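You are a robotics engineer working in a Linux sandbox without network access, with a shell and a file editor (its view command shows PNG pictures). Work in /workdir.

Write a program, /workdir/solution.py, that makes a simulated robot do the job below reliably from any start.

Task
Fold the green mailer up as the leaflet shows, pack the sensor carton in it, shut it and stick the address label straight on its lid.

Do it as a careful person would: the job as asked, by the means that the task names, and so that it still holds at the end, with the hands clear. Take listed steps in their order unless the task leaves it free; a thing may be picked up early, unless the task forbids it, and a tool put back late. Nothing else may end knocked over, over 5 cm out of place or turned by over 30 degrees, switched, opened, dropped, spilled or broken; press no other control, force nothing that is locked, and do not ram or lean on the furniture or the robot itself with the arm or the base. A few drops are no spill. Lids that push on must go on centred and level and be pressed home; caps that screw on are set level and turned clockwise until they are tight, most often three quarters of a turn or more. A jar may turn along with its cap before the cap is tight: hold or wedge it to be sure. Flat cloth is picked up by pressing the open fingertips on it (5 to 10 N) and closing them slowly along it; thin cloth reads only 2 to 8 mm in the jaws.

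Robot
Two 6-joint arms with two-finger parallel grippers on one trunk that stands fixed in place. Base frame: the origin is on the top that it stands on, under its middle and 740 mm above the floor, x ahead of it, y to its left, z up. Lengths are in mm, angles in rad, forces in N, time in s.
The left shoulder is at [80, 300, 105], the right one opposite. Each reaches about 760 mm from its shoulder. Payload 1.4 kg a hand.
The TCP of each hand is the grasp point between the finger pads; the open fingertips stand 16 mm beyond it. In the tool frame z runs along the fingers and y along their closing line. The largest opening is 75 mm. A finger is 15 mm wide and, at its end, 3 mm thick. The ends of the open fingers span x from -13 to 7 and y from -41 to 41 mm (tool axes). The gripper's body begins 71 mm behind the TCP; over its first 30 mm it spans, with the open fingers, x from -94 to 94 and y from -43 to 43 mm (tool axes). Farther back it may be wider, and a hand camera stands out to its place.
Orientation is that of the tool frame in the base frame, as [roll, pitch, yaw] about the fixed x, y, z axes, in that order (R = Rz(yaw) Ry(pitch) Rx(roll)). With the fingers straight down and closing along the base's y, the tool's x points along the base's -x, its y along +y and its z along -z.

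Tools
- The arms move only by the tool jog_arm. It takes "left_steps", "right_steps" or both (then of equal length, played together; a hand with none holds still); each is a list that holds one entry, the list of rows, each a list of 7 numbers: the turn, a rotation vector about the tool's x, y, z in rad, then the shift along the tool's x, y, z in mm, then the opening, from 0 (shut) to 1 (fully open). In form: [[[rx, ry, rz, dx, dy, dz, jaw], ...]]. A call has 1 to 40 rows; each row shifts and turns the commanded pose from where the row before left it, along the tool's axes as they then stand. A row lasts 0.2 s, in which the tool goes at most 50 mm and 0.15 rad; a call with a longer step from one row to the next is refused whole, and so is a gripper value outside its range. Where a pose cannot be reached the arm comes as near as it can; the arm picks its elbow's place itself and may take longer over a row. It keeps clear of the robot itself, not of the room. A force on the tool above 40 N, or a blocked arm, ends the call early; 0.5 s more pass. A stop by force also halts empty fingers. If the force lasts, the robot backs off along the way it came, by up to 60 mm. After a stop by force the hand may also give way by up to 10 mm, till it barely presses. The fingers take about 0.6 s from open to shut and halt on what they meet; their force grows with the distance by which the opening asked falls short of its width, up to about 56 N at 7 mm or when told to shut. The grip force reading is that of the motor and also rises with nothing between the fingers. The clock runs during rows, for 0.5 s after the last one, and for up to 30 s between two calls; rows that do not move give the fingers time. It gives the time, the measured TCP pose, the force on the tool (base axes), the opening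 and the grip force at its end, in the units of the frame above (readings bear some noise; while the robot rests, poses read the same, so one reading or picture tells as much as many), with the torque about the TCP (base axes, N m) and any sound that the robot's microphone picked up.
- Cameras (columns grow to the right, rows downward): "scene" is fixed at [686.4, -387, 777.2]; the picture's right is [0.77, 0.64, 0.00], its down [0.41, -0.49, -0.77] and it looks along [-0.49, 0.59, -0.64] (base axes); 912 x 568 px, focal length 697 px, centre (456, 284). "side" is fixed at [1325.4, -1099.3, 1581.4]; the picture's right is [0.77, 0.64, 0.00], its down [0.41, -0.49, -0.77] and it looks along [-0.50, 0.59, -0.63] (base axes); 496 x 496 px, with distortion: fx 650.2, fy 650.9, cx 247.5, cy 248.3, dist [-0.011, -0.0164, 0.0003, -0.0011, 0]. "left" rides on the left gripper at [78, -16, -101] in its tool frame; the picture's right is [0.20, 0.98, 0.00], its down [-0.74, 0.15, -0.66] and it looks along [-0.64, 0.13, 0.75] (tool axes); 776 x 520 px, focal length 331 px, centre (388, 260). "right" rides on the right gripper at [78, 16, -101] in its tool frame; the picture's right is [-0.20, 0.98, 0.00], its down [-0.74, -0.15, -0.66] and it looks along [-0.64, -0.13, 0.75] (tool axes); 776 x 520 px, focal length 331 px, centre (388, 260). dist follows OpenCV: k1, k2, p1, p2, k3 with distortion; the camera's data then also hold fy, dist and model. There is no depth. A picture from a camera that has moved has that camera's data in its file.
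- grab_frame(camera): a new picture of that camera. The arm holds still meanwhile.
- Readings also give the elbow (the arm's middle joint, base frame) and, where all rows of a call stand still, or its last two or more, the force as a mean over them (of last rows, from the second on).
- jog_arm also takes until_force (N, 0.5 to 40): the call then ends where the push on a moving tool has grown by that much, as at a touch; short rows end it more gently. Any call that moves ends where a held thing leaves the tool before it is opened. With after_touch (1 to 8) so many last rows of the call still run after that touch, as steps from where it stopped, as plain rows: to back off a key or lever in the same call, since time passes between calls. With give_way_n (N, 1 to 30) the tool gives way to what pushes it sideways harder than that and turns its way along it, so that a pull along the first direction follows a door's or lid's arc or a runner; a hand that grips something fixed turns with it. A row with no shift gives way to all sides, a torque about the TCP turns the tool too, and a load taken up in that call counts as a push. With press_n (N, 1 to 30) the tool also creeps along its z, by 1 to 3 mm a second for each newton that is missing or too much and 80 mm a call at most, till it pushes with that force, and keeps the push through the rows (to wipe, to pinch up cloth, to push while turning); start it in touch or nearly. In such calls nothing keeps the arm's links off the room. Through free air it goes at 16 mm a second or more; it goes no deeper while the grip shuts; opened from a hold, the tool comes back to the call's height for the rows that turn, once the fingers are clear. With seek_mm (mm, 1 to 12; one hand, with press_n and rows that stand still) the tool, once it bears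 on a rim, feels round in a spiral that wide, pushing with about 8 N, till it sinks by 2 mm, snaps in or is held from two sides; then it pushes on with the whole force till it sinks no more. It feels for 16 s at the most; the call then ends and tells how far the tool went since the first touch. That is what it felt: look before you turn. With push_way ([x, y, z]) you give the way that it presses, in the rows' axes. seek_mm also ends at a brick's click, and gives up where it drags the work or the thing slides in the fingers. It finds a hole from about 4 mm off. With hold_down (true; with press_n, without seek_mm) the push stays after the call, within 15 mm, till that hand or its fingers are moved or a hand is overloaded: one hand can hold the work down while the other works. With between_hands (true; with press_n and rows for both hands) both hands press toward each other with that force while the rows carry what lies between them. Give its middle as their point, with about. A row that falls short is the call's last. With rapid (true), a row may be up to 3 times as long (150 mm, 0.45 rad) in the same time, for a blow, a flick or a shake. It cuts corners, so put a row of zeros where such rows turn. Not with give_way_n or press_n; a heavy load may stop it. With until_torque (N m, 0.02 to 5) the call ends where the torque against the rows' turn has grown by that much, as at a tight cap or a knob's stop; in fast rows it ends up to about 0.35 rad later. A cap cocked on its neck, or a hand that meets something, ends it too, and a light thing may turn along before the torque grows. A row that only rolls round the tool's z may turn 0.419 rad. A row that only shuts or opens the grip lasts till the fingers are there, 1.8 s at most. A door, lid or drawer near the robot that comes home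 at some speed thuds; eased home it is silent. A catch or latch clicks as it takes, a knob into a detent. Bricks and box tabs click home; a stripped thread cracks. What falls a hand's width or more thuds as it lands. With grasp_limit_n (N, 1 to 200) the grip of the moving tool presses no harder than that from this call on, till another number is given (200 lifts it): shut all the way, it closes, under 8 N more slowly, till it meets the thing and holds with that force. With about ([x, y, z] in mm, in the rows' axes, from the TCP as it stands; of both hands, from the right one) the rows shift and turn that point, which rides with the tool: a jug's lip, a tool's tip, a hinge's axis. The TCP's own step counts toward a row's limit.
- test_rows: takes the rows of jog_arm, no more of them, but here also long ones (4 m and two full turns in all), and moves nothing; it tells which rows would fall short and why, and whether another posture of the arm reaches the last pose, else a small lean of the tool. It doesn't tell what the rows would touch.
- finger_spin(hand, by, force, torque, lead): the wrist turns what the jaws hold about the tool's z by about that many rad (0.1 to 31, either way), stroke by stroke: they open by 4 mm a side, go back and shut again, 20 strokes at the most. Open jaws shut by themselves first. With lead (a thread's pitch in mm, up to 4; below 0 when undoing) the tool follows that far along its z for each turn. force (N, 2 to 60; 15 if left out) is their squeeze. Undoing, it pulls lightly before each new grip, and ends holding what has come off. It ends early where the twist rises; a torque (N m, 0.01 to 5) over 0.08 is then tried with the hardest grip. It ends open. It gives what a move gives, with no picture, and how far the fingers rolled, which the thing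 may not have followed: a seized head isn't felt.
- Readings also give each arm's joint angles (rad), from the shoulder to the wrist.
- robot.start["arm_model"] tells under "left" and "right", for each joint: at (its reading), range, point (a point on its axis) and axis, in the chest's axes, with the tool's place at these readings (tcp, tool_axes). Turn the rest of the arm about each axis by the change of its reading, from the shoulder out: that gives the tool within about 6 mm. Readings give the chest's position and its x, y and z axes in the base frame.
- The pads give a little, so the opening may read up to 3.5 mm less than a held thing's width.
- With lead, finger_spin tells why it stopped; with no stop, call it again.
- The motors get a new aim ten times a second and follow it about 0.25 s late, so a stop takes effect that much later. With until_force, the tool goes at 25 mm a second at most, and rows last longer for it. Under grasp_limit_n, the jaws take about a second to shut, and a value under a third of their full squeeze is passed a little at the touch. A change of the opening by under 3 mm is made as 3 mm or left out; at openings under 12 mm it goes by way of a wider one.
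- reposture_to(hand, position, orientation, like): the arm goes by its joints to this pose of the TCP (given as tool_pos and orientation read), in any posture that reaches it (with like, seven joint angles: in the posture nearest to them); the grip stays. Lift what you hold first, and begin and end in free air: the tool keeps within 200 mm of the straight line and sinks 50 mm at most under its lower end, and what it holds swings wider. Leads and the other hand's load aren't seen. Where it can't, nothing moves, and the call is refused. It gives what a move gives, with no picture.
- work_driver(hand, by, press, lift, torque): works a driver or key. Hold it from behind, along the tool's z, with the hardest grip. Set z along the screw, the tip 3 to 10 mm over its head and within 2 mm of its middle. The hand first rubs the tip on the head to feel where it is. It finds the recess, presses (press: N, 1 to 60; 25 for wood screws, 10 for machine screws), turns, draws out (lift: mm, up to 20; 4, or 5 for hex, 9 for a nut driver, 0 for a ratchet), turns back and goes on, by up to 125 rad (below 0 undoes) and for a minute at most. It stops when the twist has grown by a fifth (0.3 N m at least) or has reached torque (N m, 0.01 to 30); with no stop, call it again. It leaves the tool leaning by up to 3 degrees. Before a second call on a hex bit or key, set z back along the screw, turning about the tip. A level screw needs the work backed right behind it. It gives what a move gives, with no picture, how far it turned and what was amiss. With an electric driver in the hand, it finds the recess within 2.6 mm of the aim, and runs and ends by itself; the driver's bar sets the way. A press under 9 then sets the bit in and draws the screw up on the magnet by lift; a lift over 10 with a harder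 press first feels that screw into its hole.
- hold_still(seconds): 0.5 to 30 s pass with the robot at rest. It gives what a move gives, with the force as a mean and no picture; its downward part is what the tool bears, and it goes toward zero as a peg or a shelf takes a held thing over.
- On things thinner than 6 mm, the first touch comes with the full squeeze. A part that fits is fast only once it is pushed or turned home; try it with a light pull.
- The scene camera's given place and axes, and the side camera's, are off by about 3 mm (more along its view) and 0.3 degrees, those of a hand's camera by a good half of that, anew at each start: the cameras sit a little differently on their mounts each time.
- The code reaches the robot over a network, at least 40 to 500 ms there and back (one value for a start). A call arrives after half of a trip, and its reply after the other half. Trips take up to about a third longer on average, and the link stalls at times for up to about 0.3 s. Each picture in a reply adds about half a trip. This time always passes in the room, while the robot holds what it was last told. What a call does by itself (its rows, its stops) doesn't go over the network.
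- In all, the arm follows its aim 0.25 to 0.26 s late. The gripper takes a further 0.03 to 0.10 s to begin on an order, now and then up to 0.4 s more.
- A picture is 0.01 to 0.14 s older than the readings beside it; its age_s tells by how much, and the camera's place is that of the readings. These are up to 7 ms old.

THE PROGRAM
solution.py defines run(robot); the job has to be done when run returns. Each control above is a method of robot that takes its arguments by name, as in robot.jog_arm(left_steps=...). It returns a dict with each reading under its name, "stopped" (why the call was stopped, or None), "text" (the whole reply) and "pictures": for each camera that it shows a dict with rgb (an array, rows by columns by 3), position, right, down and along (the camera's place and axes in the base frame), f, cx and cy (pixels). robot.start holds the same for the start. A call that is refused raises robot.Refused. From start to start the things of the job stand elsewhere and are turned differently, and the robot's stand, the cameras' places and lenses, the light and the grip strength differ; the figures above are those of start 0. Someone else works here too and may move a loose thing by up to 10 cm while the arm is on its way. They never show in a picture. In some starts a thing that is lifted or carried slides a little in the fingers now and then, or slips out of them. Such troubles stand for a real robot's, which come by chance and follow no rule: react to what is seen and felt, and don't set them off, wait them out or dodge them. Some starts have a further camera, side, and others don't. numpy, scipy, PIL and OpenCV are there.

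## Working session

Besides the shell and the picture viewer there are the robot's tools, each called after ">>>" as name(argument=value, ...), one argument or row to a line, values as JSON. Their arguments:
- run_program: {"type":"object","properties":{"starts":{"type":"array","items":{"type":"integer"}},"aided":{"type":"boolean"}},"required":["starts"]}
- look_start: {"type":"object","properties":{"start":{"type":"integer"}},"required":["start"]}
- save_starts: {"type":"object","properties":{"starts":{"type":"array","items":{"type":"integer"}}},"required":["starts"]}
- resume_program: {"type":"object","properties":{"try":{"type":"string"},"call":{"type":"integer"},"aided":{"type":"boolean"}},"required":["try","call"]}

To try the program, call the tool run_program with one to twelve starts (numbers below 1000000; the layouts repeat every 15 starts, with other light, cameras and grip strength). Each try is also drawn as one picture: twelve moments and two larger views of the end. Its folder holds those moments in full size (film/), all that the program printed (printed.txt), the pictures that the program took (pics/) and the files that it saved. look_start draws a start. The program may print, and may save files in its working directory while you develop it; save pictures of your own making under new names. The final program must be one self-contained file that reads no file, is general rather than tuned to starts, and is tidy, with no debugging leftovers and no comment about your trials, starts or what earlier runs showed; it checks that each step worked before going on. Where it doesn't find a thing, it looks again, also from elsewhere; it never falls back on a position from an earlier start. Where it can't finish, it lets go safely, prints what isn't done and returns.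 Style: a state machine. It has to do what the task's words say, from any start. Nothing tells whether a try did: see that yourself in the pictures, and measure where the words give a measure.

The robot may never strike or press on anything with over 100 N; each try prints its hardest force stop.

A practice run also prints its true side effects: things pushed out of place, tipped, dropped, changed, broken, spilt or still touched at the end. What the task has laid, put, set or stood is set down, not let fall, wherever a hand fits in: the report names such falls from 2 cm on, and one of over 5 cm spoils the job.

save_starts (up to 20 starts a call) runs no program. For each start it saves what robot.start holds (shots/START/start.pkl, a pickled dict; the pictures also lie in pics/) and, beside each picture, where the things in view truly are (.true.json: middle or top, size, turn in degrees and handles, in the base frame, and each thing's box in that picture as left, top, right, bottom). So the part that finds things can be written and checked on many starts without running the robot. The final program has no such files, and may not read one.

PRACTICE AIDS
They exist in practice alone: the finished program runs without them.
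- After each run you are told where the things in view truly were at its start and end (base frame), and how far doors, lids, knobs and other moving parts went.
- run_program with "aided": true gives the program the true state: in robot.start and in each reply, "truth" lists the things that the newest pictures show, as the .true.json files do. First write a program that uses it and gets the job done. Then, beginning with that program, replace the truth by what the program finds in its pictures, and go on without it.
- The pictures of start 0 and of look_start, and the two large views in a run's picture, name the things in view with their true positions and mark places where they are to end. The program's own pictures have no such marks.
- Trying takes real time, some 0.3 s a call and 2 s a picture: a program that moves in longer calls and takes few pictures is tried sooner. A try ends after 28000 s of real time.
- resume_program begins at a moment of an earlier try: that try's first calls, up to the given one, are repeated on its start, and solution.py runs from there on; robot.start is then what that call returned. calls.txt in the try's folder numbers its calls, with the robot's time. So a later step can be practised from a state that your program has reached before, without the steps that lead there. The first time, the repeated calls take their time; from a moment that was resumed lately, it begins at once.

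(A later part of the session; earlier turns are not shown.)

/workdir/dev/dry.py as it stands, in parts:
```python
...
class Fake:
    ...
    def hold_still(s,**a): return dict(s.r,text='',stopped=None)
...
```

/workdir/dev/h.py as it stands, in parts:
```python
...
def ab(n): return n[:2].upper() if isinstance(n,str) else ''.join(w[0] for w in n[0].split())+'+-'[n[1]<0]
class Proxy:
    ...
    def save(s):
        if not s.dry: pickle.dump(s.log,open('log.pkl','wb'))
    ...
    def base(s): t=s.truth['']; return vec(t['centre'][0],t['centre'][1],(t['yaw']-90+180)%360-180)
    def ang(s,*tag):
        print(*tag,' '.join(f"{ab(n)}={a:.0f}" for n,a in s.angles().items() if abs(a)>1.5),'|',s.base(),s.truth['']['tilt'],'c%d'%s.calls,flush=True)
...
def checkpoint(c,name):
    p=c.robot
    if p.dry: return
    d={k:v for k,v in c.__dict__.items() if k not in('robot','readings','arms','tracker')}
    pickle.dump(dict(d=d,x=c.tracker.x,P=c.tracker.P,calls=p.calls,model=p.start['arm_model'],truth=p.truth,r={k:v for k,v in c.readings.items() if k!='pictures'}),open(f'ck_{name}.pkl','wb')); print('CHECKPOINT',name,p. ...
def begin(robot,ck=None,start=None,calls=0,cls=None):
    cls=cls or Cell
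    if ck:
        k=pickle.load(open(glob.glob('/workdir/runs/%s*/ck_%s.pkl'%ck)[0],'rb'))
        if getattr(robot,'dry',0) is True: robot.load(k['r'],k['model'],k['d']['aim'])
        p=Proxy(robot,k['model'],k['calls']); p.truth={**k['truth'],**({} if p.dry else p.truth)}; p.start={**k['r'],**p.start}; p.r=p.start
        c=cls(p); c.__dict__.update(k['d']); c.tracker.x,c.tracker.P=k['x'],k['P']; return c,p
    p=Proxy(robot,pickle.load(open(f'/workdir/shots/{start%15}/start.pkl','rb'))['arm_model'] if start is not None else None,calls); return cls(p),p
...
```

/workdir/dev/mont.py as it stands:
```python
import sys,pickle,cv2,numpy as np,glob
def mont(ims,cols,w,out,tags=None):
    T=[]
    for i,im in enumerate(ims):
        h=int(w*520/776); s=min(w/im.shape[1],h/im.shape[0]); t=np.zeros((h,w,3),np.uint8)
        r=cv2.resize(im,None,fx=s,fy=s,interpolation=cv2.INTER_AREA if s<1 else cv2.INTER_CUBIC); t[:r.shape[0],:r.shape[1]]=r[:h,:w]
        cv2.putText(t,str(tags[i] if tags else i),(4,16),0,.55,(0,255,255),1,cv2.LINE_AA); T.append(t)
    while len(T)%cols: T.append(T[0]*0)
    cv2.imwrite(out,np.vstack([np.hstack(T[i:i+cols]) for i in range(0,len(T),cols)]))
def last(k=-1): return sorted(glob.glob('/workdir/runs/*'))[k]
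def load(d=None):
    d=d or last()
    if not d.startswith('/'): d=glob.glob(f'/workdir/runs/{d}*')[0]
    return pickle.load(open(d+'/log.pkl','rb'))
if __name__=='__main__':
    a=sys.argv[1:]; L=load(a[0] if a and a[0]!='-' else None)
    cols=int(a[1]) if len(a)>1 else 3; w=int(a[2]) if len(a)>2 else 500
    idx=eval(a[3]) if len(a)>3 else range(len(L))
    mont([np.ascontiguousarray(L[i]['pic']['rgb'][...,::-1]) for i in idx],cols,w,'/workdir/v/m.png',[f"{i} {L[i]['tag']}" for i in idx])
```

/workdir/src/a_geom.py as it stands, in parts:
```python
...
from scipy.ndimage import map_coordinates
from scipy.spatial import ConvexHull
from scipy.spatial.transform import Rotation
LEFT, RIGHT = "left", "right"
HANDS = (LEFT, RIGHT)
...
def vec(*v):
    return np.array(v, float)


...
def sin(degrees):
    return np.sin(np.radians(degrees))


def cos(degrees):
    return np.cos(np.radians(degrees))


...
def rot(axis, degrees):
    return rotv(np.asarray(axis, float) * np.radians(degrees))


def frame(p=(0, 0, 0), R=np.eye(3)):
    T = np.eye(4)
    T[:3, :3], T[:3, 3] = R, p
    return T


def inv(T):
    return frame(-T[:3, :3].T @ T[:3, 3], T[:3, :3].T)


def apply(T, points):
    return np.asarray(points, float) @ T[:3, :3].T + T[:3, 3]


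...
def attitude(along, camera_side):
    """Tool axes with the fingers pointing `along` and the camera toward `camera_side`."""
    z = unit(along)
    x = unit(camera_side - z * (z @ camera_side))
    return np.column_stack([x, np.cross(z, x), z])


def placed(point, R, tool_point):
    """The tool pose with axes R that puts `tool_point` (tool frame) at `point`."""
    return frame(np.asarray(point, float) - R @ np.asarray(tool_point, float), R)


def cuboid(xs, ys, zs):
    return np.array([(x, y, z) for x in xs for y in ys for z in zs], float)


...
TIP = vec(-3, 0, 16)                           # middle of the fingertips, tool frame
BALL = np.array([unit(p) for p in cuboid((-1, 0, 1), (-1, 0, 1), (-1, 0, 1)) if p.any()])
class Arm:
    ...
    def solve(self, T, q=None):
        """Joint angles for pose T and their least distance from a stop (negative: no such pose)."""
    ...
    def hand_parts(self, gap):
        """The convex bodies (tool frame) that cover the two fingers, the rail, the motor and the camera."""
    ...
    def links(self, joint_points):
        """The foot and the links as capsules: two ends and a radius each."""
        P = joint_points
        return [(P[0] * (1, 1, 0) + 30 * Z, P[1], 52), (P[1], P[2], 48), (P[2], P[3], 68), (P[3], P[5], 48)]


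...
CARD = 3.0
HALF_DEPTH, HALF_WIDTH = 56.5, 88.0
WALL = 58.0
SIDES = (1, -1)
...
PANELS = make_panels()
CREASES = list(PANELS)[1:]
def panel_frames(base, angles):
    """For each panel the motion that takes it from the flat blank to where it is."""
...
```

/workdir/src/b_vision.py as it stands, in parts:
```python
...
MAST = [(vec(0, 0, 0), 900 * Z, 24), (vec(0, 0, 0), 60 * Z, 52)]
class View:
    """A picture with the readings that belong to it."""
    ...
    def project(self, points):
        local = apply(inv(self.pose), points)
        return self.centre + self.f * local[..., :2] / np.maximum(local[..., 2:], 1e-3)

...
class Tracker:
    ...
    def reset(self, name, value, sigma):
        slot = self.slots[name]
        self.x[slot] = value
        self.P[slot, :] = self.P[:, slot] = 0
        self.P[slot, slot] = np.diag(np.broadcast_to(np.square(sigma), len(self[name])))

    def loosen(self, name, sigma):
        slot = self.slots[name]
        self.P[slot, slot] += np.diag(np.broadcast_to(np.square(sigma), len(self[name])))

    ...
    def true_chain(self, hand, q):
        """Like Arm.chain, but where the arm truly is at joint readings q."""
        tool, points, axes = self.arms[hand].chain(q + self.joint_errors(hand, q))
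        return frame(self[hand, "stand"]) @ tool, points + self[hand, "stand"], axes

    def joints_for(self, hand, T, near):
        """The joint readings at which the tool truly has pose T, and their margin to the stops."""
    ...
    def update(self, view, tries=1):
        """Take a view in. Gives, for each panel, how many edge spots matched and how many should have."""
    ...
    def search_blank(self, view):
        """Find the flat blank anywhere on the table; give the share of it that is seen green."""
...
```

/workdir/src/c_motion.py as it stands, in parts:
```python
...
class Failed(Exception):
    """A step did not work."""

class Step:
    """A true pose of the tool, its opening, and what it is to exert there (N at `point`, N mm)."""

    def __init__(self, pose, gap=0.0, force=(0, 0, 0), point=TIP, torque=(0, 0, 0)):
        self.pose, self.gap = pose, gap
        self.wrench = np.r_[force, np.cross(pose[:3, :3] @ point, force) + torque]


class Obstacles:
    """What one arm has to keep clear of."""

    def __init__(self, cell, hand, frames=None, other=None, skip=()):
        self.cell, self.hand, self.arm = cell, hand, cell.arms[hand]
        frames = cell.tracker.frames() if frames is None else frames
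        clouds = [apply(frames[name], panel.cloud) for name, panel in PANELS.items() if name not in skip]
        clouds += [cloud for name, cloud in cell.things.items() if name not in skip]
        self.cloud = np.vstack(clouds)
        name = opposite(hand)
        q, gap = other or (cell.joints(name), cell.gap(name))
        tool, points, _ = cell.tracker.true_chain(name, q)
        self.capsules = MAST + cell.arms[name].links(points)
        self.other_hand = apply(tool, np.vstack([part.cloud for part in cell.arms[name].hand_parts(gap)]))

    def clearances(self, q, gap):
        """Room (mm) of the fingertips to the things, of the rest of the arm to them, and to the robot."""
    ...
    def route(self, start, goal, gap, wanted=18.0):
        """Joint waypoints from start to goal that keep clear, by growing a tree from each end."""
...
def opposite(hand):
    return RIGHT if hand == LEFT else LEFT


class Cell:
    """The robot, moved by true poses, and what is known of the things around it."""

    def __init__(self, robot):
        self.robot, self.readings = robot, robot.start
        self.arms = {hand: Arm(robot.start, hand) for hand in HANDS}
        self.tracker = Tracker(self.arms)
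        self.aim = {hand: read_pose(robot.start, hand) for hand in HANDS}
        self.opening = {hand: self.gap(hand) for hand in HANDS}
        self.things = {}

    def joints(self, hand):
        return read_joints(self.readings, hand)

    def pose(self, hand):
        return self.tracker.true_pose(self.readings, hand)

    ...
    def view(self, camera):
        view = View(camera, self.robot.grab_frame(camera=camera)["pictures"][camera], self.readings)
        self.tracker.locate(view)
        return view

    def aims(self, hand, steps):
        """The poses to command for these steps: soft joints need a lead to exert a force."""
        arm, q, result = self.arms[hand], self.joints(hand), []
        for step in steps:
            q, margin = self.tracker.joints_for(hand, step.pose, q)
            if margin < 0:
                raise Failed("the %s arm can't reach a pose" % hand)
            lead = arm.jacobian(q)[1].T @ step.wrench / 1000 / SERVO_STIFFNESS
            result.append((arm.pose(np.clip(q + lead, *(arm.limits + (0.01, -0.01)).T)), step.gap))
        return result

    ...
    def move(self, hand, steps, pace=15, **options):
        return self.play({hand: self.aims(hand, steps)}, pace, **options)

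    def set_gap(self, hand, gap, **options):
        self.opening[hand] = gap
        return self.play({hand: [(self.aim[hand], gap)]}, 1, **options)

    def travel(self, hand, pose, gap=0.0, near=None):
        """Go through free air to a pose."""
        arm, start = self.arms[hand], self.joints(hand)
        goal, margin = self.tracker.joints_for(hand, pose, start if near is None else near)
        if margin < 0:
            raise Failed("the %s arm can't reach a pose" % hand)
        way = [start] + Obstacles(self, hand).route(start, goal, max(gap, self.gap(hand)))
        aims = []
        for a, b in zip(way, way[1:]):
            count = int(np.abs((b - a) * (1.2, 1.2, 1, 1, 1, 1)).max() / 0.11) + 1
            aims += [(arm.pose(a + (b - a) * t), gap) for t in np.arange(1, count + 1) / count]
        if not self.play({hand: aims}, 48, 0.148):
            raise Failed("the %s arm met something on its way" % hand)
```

```bash
cd /workdir/dev; cat > t9.py <<'E'
from h import *
import mont
ims=[]
for n in (0,3,5,7,10,12):
    st=pickle.load(open(f'../shots/{n}/start.pkl','rb')); v=View('scene',st['pictures']['scene'],st)
    t=json.load(open(glob.glob(f'../shots/{n}/pics/*scene*.true.json')[0])); t=t if isinstance(t,list) else t['things']
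    l=[x for x in t if x['name']=='address label'][0]; c=vec(*l['centre'])
    im=np.ascontiguousarray(v.rgb[...,::-1]); k=4; p0=(v.project(c)-(85,60)).astype(int); im=cv2.resize(im[p0[1]:p0[1]+140,p0[0]:p0[0]+190],None,fx=k,fy=k,interpolation=cv2.INTER_CUBIC)
    B=frame(c*(1,1,0),rot(Z,l['yaw']-90)); P=cuboid((-110,22),(-48,48),(0,73)); px=((v.project(apply(B,P))-p0+.5)*k).astype(int)
    for i in range(8):
        for j in (1,2,4):
            if not i&j: cv2.line(im,tuple(map(int,px[i])),tuple(map(int,px[i|j])),(0,255,255),1)
    ims.append(im); print(n,l['centre'],l['yaw'],v.pose[:3,3])
mont.mont(ims,3,520,'../v/m.png')
E
python3 t9.py
```

```text
0 [138.0, 550.0, 75.0] 89.0 [ 686.4 -387.   777.2]
3 [112.0, 565.0, 75.0] 91.0 [ 687.4 -610.8 1101.7]
5 [141.0, 542.0, 75.0] 90.0 [1152.8 -889.  1125.3]
7 [127.0, 544.0, 75.0] 91.0 [ 718.9 1004.9  970.7]
10 [140.0, 551.0, 75.0] 89.0 [ 671. -354.  824.]
12 [129.0, 560.0, 75.0] 90.0 [ 654.4 -471.5  722.5]
```

View /workdir/v/m.png

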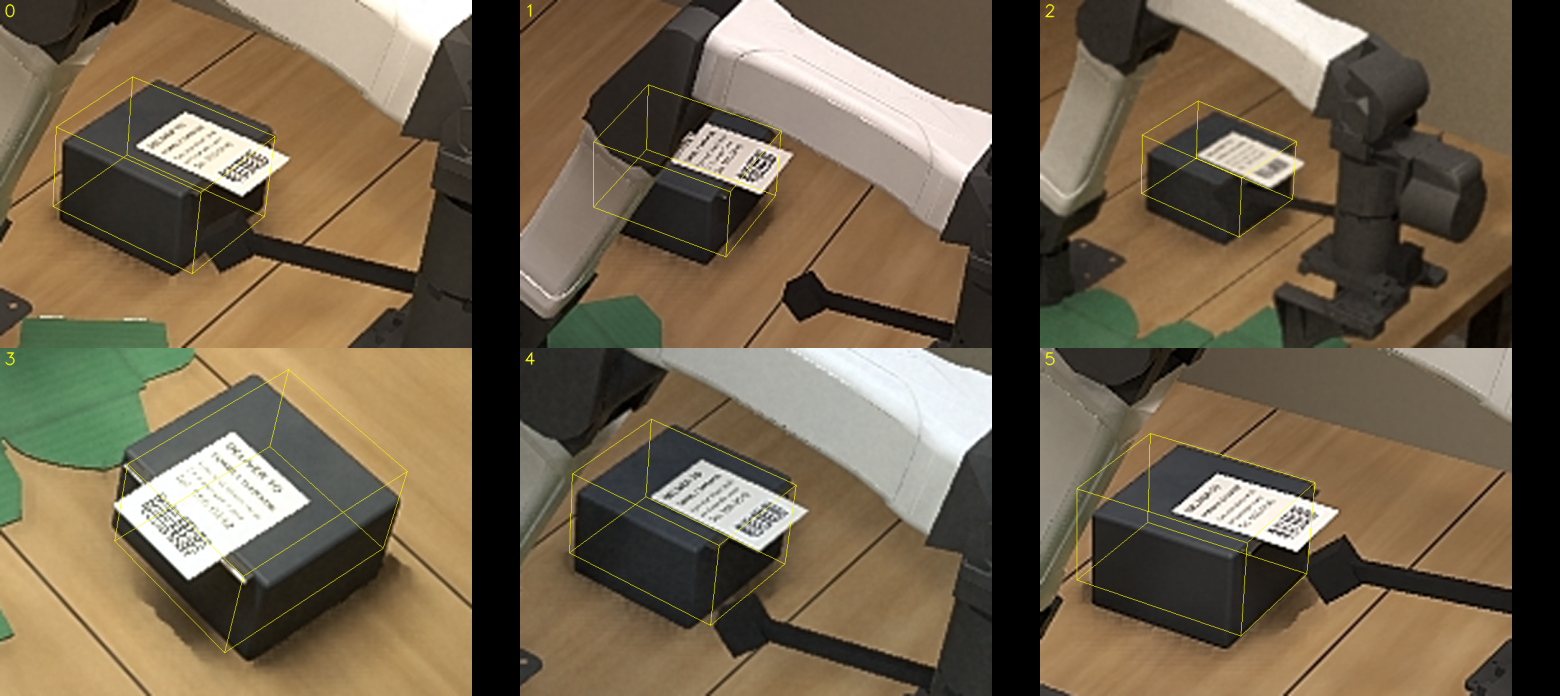

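```bash
cd /workdir/src; python3 - <<'E'
s=open('c_motion.py').read()
old=s[s.index("class Step:"):s.index("class Obstacles:")]
new='''class Step:
    """A true pose of the tool, its opening, and what it is to exert there (N at `point`, N mm).

    For planning it also tells how the mailer will then stand and which panels may be touched.
    """

    def __init__(self, pose, gap=0.0, force=(0, 0, 0), point=TIP, torque=(0, 0, 0), frames=None, touch=()):
        self.pose, self.gap, self.frames, self.touch = pose, gap, frames, touch
        self.wrench = np.r_[force, np.cross(pose[:3, :3] @ point, force) + torque]


'''
s=s.replace(old,new)
s=s.replace('''        name = opposite(hand)
        q, gap = other or (cell.joints(name), cell.gap(name))
        tool, points, _ = cell.tracker.true_chain(name, q)
        self.capsules = MAST + cell.arms[name].links(points)
        self.other_hand = apply(tool, np.vstack([part.cloud for part in cell.arms[name].hand_parts(gap)]))
''','''        name = opposite(hand)
        q, gap = other or (cell.parking[name], 0)
        tool, points, _ = cell.tracker.true_chain(name, q)
        self.capsules = MAST + cell.arms[name].links(points)
        self.other_hand = apply(tool, np.vstack([part.cloud for part in cell.arms[name].hand_parts(gap)]))
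''')
s=s.replace('''        self.things = {}

''','''        self.things = {}
        self.parking = {hand: self.arms[hand].solve(PARKING[hand])[0] for hand in HANDS}

''')
s=s.replace('''class Cell:''','''PARKING = {hand: frame((290, y, 160), attitude(vec(0.3, 0, -1), vec(-1, y / 400, 0)))
           for hand, y in ((LEFT, 410), (RIGHT, -410))}


class Cell:''')
s=s.replace('''    def aims(self''','''    def where(self, hand):
        return self.joints(hand), self.gap(hand)

    def rate(self, hand, steps, other=None, floor=-np.inf):
        """The least room (about mm) that these steps leave, to things, to the robot and to the joints' stops."""
        q, joints, worst = self.arms[hand].home, [], np.inf
        for step in steps:
            q, margin = self.tracker.joints_for(hand, step.pose, q)
            worst = min(worst, np.degrees(min(margin, q[2] - 0.35, 2.8 - q[2])) - 3)
            if worst < max(floor, -3):
                return -np.inf
            joints.append(q)
        for q, step in zip(joints, steps):
            _, rest, robot = Obstacles(self, hand, step.frames, other, step.touch).clearances(q, step.gap)
            worst = min(worst, rest + 2, robot - 5)
            if worst < floor:
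                return -np.inf
        return worst

    def choose(self, options, what, other=None, ample=14.0):
        """Of (bonus, hand, steps, details) options the one with the most room plus bonus."""
        best, choice = -np.inf, None
        for bonus, hand, steps, details in options:
            if ample + bonus > best:
                room = min(ample, self.rate(hand, steps, other, max(0.0, best - bonus)))
                if room + bonus > best:
                    best, choice = room + bonus, (hand, steps, details)
        if choice is None:
            raise Failed("found no room to " + what)
        return choice

    def aims(self''')
s=s.replace('''    def travel(self, hand, pose, gap=0.0, near=None):
        """Go through free air to a pose."""
        arm, start = self.arms[hand], self.joints(hand)
        goal, margin = self.tracker.joints_for(hand, pose, start if near is None else near)
        if margin < 0:
            raise Failed("the %s arm can't reach a pose" % hand)
        way = [start] + Obstacles(self, hand).route(start, goal, max(gap, self.gap(hand)))
''','''    def travel(self, hand, pose, gap=0.0):
        """Go through free air to a pose."""
        arm, start = self.arms[hand], self.joints(hand)
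        goal, margin = self.tracker.joints_for(hand, pose, arm.home)
        if margin < 0:
            raise Failed("the %s arm can't reach a pose" % hand)
        obstacles = Obstacles(self, hand, other=self.where(opposite(hand)))
        way = [start] + obstacles.route(start, goal, max(gap, self.gap(hand)))
''')
s+='''
    def park(self, hand):
        if np.abs(self.joints(hand) - self.parking[hand]).max() > 0.15:
            self.travel(hand, PARKING[hand])

    def wait(self, seconds):
        self.readings = self.robot.hold_still(seconds=seconds)
'''
open('c_motion.py','w').write(s)
E
cat > d_fold.py <<'E'
from c_motion import *
from itertools import product


# ---------------------------------------------------------------- working the card

WORK_PLACE = vec(300, 70, -180)  # x, y and turn of the mailer while it is folded
KEEPS = 0.6                      # share of a fold that stays after it has been held for some seconds
CREASE_STIFFNESS = 0.031         # N mm for each degree and mm of a crease


class Folder(Cell):
    """Ways to lift, grip, drag and fold the mailer's panels."""

    def posed(self, folds=(), place=None):
        """The panels' frames with some creases, or the mailer's place, changed."""
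        x, y, yaw = self.tracker["base"] if place is None else place
        angles = {name: self.tracker.angle(name) for name in CREASES}
        return panel_frames(frame((x, y, 0), rot(Z, yaw)), {**angles, **dict(folds)})

    def expect(self, folds=(), sigma=6.0, shift=3.0, place=None):
        """Tell the tracker what a move should have done."""
        for name, angle in dict(folds).items():
            self.tracker.reset(name, angle, sigma)
        if place is not None:
            self.tracker["base"][:] = place
        self.tracker.loosen("base", [shift, shift, shift / 2])

    def look(self, *cameras):
        matches = [self.tracker.update(self.view(camera), 3) for camera in cameras]
        return {name: sum(match[name] for match in matches) for name in PANELS}

    def calibrate(self, hand, count):
        """Look at the mailer from several sides, so that the tracker learns the arm's errors."""
        random, obstacles = np.random.default_rng(0), Obstacles(self, hand, other=self.where(opposite(hand)))
        eye, gaze = vec(78, -16 if hand == LEFT else 16, -101), vec(-0.64, 0.13 if hand == LEFT else -0.13, 0.75)
        poses, used = [], [self.joints(hand)]
        for _ in range(1500):
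            first, tilt, second = random.random(3) * (360, 50, 360)
            R = rot(Z, first) @ rot(Y, 180 + tilt) @ rot(Z, second)
            target = apply(self.tracker.base(), random.uniform((-60, -50, 0), (30, 50, 0)))
            pose = placed(target - R @ gaze * random.uniform(190, 290), R, eye)
            if (R @ gaze)[2] < -0.55 and len(poses) < 40:
                q, margin = self.tracker.joints_for(hand, pose, self.arms[hand].home)
                if margin > 0.1 and 0.5 < q[2] < 2.6 and obstacles.room(q, 0) > 35:
                    poses.append((pose, q))
        for index in range(count if poses else 0):
            gaps = [min(np.linalg.norm((q - old) * (1, 1, 1, 1, 1, 0.6)) for old in used) for _, q in poses]
            pose, q = poses[np.argmax(gaps) if index else np.argmin(gaps)]
            used.append(q)
            self.travel(hand, pose)
            self.look(hand)

    def approach(self, plan, cameras=()):
        """Go to the first step of a plan and look from there. Gives the plan for what is then seen."""
        hand, steps, details = plan()
        self.park(opposite(hand))
        self.travel(hand, steps[0].pose, steps[0].gap)
        self.look(hand, *cameras)
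        return hand, details

    # A flat panel is lifted by one fingertip pressing behind its crease and the other on its cut edge.

    def pinch_steps(self, name, edge, swing, flip, gap=68.0):
        panel, frames = PANELS[name], self.posed()
        outward, axis = (frames["base"][:3, :3] @ v for v in (panel.outward, panel.axis))
        R = rot(axis, -2.3) @ attitude(-Z, flip * axis)
        side = np.sign(R[:, 1] @ outward)
        press = apply(frames["base"], (*edge, CARD)) - outward * (gap + 1.5)

        def step(height, opening, force, turned=0.0, outer_share=0.0):
            inner = TIP - side * (opening / 2 + 1.5) * Y
            pose = placed(press + height * Z, rot(axis, turned) @ R, inner)
            return Step(pose, opening, -force * Z, inner + side * opening * outer_share * Y,
                        axis * 3 * turned, frames, [name])

        return [step(45, 75, 0), step(5, 75, 0), step(0, 75, 22, 0, 0.25), step(0, gap, 22, 0, 0.15)] + [
            step(0, gap, 22, turned) for turned in np.linspace(0, swing, 7)[1:]] + [step(45, 75, 0, swing)]

    def pinch_up(self, name, edges):
        options = (((swing - 45) / 2, hand, self.pinch_steps(name, edge, swing, flip), (edge, swing, flip))
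                   for swing, hand, edge, flip in product((45, 38, 31), HANDS, edges, SIDES))
        hand, details = self.approach(lambda: self.choose(options, "lift a panel"))
        steps = self.pinch_steps(name, *details)
        self.move(hand, steps[:2], 20)
        self.move(hand, steps[2:3], 8)
        self.trace("pressed", hand)
        steps[3].gap = 0
        self.move(hand, steps[3:4], 20, grasp_limit_n=11)
        self.trace("pinched", hand)
        steps = self.pinch_steps(name, *details)
        for step in steps[4:-1]:
            step.gap = 0
        self.move(hand, steps[4:-1], 10)
        self.trace("swung", hand)
        self.wait(4)
        self.set_gap(hand, 75, grasp_limit_n=200)
        self.move(hand, steps[-1:], 20)
        return hand, details[1]

    # A raised panel is gripped by its faces; the fingers may come steeper than it stands.

    def grip_step(self, name, grip, frames, gap=0.0, back=0.0, **load):
        spot, lean, flip = grip
        panel = PANELS[name]
        along, closing = panel.axis * sin(lean) - panel.outward * cos(lean), flip * Z
        R = np.column_stack([np.cross(closing, along), closing, along])
        pose = frames[name] @ placed(vec(*spot, CARD / 2) + panel.outward * back, R, TIP)
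        return Step(pose, gap, frames=frames, touch=[name], **load)

    def scoop_steps(self, name, grip, length, steep):
        """From clear of the panel's edge to a grip that has bent it up to the angle `steep`."""
        panel, rest = PANELS[name], self.tracker.angle(name)
        depth = length - panel.outward @ (vec(*grip[0], 0) - panel.crease)
        edge = vec(*grip[0], 0) + panel.outward * depth
        final = self.posed({name: steep})
        steps = []
        for angle, slack, back in [(rest, 12, depth + 12), (rest, 12, 0)] + [
                (rest + (steep - rest) * t, 6 * (1 - t), 0) for t in (0, 0.25, 0.5, 0.75, 1)]:
            frames = self.posed({name: angle})
            gap = depth * np.tan(np.radians(steep - angle)) + CARD / cos(steep - angle) + slack
            step = self.grip_step(name, grip, final, gap, back)
            shift = apply(frames[name], edge) - apply(final[name], edge)
            step.pose[:3, 3] += shift + final[name][:3, 2] * (gap - CARD - slack) / 2
            step.frames = frames
            steps.append(step)
        return steps

    def scoop(self, hand, name, grip, length, steep):
        steps = self.scoop_steps(name, grip, length, steep)
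        self.move(hand, steps[:2], 12)
        self.trace("around", hand)
        for step in steps[3:]:
            step.pose[2, 3] -= 3
        steps[-1].gap = 0
        self.move(hand, steps[2:], 4)
        self.trace("gripped", hand)
        self.expect({name: steep}, 3, 6)
        return 1 < self.gap(hand) < 5.5

    def let_go(self, hand, name, grip, length):
        """Open the grip on a panel that stands about where it rests, and draw off."""
        depth = length - PANELS[name].outward @ (vec(*grip[0], 0) - PANELS[name].crease)
        frames = self.posed()
        self.move(hand, [self.grip_step(name, grip, frames, 22), self.grip_step(name, grip, frames, 22, depth + 14)])

    def drag_way(self, goal):
        """Places that lead the mailer to the goal, turning it clockwise, clear of the other things."""
        start = self.tracker["base"].copy()
        outline = apply(inv(self.tracker.base()), np.vstack([apply(T, PANELS[name].cloud[::4])
                                                             for name, T in self.posed({"front": 90}).items()]))
        things = np.vstack([*self.things.values(), BALL * 55])[:, :2]
        things = cKDTree(things)
        turn = goal[2] - start[2]
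        count = int(max(abs(turn) / 14, np.linalg.norm(goal[:2] - start[:2]) / 30)) + 1
        way = [start]
        for left in range(count, 0, -1):
            plain = way[-1] + (goal - way[-1]) / left
            turned = (outline @ rot(Z, plain[2]).T)[:, :2]

            def cost(place):
                room = things.query(turned + place[:2], distance_upper_bound=60)[0].min()
                return (np.linalg.norm(place - plain) + 4 * max(0, 30 - room)
                        + 4 * max(0, place[0] + turned[:, 0].mean() - 362))

            way.append(min(plain + cuboid(range(-30, 31, 10), range(-30, 31, 10), [0]), key=cost)
                       if left > 1 else goal)
        return way

    def front_grips(self, depth):
        return [((HALF_DEPTH + WALL - depth, v), lean, flip)
                for v, lean, flip in product((0, -55, 55), range(-40, 41, 10), SIDES)]

    def drag(self, goal):
        """Grip the front wall and take the mailer toward the goal, as far as one grip allows."""
        way, rest = self.drag_way(goal), self.tracker.angle("front")
        upright = max(rest, 88)
        stages = [self.posed({"front": upright}, place) for place in way]
        settled = max(rest, 0.55 * upright)

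        def options():
            for end in sorted({len(way) - 1, *range(len(way) - 1, 0, -2)}, reverse=True):
                for extra, hand, grip in product((0, 20, 34, 47), HANDS, self.front_grips(22)):
                    if rest + extra <= max(rest, 85):
                        scoop = self.scoop_steps("front", grip, WALL, rest + extra)
                        steps = [scoop[0], scoop[1], *(self.grip_step("front", grip, frames)
                                                       for frames in stages[end::-2]),
                                 self.grip_step("front", grip, stages[end], 40, 36)]
                        yield 3 * end - extra / 8, hand, steps, (grip, rest + extra, end)

        hand, (grip, steep, end) = self.approach(lambda: self.choose(options(), "drag the mailer"))
        self.trace("drag %s %s of %d" % (grip, (steep, end), len(way) - 1), hand)
        if not self.scoop(hand, "front", grip, WALL, steep):
            return
        raising = [self.posed({"front": angle}) for angle in np.linspace(steep, upright, 4)[1:]]
        self.move(hand, [self.grip_step("front", grip, frames) for frames in raising + stages[1:end + 1]], 16)
        self.trace("dragged", hand)
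        self.move(hand, [self.grip_step("front", grip, stages[end], 40 if rest < 75 else 20),
                         self.grip_step("front", grip, stages[end], 40 if rest < 75 else 20, 36)])
        self.expect({"front": settled}, 6, 8, way[end])
        self.look("scene", hand)

    def fold_front(self, top):
        rest = self.tracker.angle("front")
        settled = max(rest, KEEPS * top)

        def sweep(grip, angles):
            return [self.grip_step("front", grip, self.posed({"front": angle}), force=-4 * Z) for angle in angles]

        def options():
            for extra, hand, grip in product((0, 12, 24), HANDS, self.front_grips(28)):
                steps = self.scoop_steps("front", grip, WALL, rest + extra)[:2] + sweep(grip, (100, top))
                yield -extra / 8, hand, steps, (grip, rest + extra)

        hand, (grip, steep) = self.approach(lambda: self.choose(options(), "fold the front wall"))
        self.trace("fold %s %s" % (grip, steep), hand)
        if not self.scoop(hand, "front", grip, WALL, steep):
            return
        self.move(hand, sweep(grip, np.linspace(steep, top, 8)[1:]))
        self.trace("over", hand)
        self.wait(9)
        self.move(hand, sweep(grip, np.linspace(top, settled, 6)[1:]))
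        self.expect({"front": settled}, 4, 6)
        self.let_go(hand, "front", grip, WALL)
        self.look("scene", hand)
E
sed -i 's/from scipy.spatial import ConvexHull/from scipy.spatial import ConvexHull, cKDTree/' a_geom.py
cd ../dev; cat > dj.py <<'E'
from h import *
import d_fold
def block(lo,hi,step=12):
    g=cuboid(*[np.linspace(a,b,int((b-a)/step)+2) for a,b in zip(lo,hi)])
    return g[(np.isclose(g,lo)|np.isclose(g,hi))[:,:2].any(1)|np.isclose(g[:,2],hi[2])]
class Dev:
    verbose=True
    def trace(s,tag,h=None):
        if h: T=inv(s.tracker.base())@s.pose(h); print(f"  {tag} {h[0]} {apply(T,TIP)} F{vec(*s.readings[h+'_contact_force']).round()} gap {s.gap(h):.1f}/{s.readings[h+'_gripper_force']:.0f}",end=' ')
        else: print(' ',tag,end=' ')
        if s.robot.dry: print()
        else: s.robot.ang()
    def look(s,*cams):
        p=s.robot
        if p.dry: return {n:vec(30,30) for n in PANELS}
        k=len(p.log); before=(s.tracker.x.copy(),s.tracker.P.copy()); m=super().look(*cams); p.log[k]['before']=before
        if s.verbose:
            e={n:s.tracker.angle(n)-a for n,a in p.angles().items()}; d=s.tracker['base']-p.base(); d[2]=(d[2]+180)%360-180
            print('   look',k,''.join(c[0] for c in cams),sum(m.values()).astype(int),'err',d,*[f'{ab(n)}{x:+.0f}' for n,x in e.items() if abs(x)>1.8],*[f'[{ab(n)}={s.tracker.angle(n):.0f}]' for n in CREASES if n not in e and abs(s.tracker.angle(n))>2])
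        return m
    def truth_things(s):
        t=s.robot.truth; a,b=t['sensor carton'],t['address label']
        s.things['carton']=apply(frame(vec(*a['centre'])*(1,1,0),rot(Z,a['yaw']-90)),block((-58,-28,0),(58,28,32)))
        s.things['dispenser']=apply(frame(vec(*b['centre'])*(1,1,0),rot(Z,b['yaw']-90)),block((-98,-57,0),(20,57,75)))
class J(Dev,d_fold.Folder): pass
E
cat > exp.py <<'E'
from dj import *
from d_fold import *
def run(robot):
    c,p=begin(robot,cls=J)
    try: go(c,p)
    finally: p.save()
def go(c,p):
    t=c.tracker; c.truth_things()
    v=View('scene',p.start['pictures']['scene'],p.start); t.search_blank(v); t.update(v,3)
    c.verbose=False; c.calibrate(LEFT,4); c.park(LEFT); c.calibrate(RIGHT,3); c.park(RIGHT); c.look('scene'); c.verbose=True; checkpoint(c,'cal')
    h,sw=c.pinch_up('front',[(114.5,v) for v in (0,-55,55)]); c.expect({'front':.6*sw},6,4); c.look('scene',h); c.trace('lifted'); checkpoint(c,'lift')
    for i in range(4):
        d=t['base']-WORK_PLACE
        if np.abs(d*(1,1,2)).max()<14: break
        c.drag(WORK_PLACE); c.trace('after drag')
    checkpoint(c,'drag')
    c.fold_front(142); c.trace('front'); checkpoint(c,'front')
E
for s in 8 5 7 0; do python3 dry.py s$s 2>&1| grep -v "^  [a-z]* [lr] \[" | tail -9 | cut -c1-150; done
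```

```text
  File "/workdir/src/d_fold.py", line 58, in approach
    self.travel(hand, steps[0].pose, steps[0].gap)
    ~~~~~~~~~~~^^^^^^^^^^^^^^^^^^^^^^^^^^^^^^^^^^^
  File "/workdir/src/c_motion.py", line 218, in travel
    way = [start] + obstacles.route(start, goal, max(gap, self.gap(hand)))
                    ~~~~~~~~~~~~~~~^^^^^^^^^^^^^^^^^^^^^^^^^^^^^^^^^^^^^^^
  File "/workdir/src/c_motion.py", line 97, in route
    raise Failed("found no free way for the %s arm" % self.hand)
c_motion.Failed: found no free way for the left arm
  drag ((92.5, -55), 20, 1) (np.float64(74.0), 13) of 13 l [ 75.7 -55.   68.8] F[-0. -0.  1.] gap 15.0/0 
  after drag 
  drag ((92.5, -55), 20, 1) (np.float64(74.0), 13) of 13 l [ 75.7 -55.   68.8] F[-0. -0.  1.] gap 15.0/0 
  after drag 
  drag ((92.5, -55), 20, 1) (np.float64(74.0), 13) of 13 l [ 75.7 -55.   68.8] F[-0. -0.  1.] gap 15.0/0 
  after drag 
  fold ((86.5, -55), 0, -1) 86.0 l [ 70.2 -54.9  69.1] F[-0. -0.  1.] gap 21.0/0 
  front 
dry ok, robot s 94.2 cpu 69.5
  File "/workdir/src/d_fold.py", line 56, in approach
    hand, steps, details = plan()
                           ~~~~^^
  File "/workdir/src/d_fold.py", line 191, in <lambda>
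    hand, (grip, steep, end) = self.approach(lambda: self.choose(options(), "drag the mailer"))
                                                     ~~~~~~~~~~~^^^^^^^^^^^^^^^^^^^^^^^^^^^^^^
  File "/workdir/src/c_motion.py", line 162, in choose
    raise Failed("found no room to " + what)
c_motion.Failed: found no room to drag the mailer
  File "/workdir/src/d_fold.py", line 58, in approach
    self.travel(hand, steps[0].pose, steps[0].gap)
    ~~~~~~~~~~~^^^^^^^^^^^^^^^^^^^^^^^^^^^^^^^^^^^
  File "/workdir/src/c_motion.py", line 218, in travel
    way = [start] + obstacles.route(start, goal, max(gap, self.gap(hand)))
                    ~~~~~~~~~~~~~~~^^^^^^^^^^^^^^^^^^^^^^^^^^^^^^^^^^^^^^^
  File "/workdir/src/c_motion.py", line 97, in route
    raise Failed("found no free way for the %s arm" % self.hand)
c_motion.Failed: found no free way for the left arm
```

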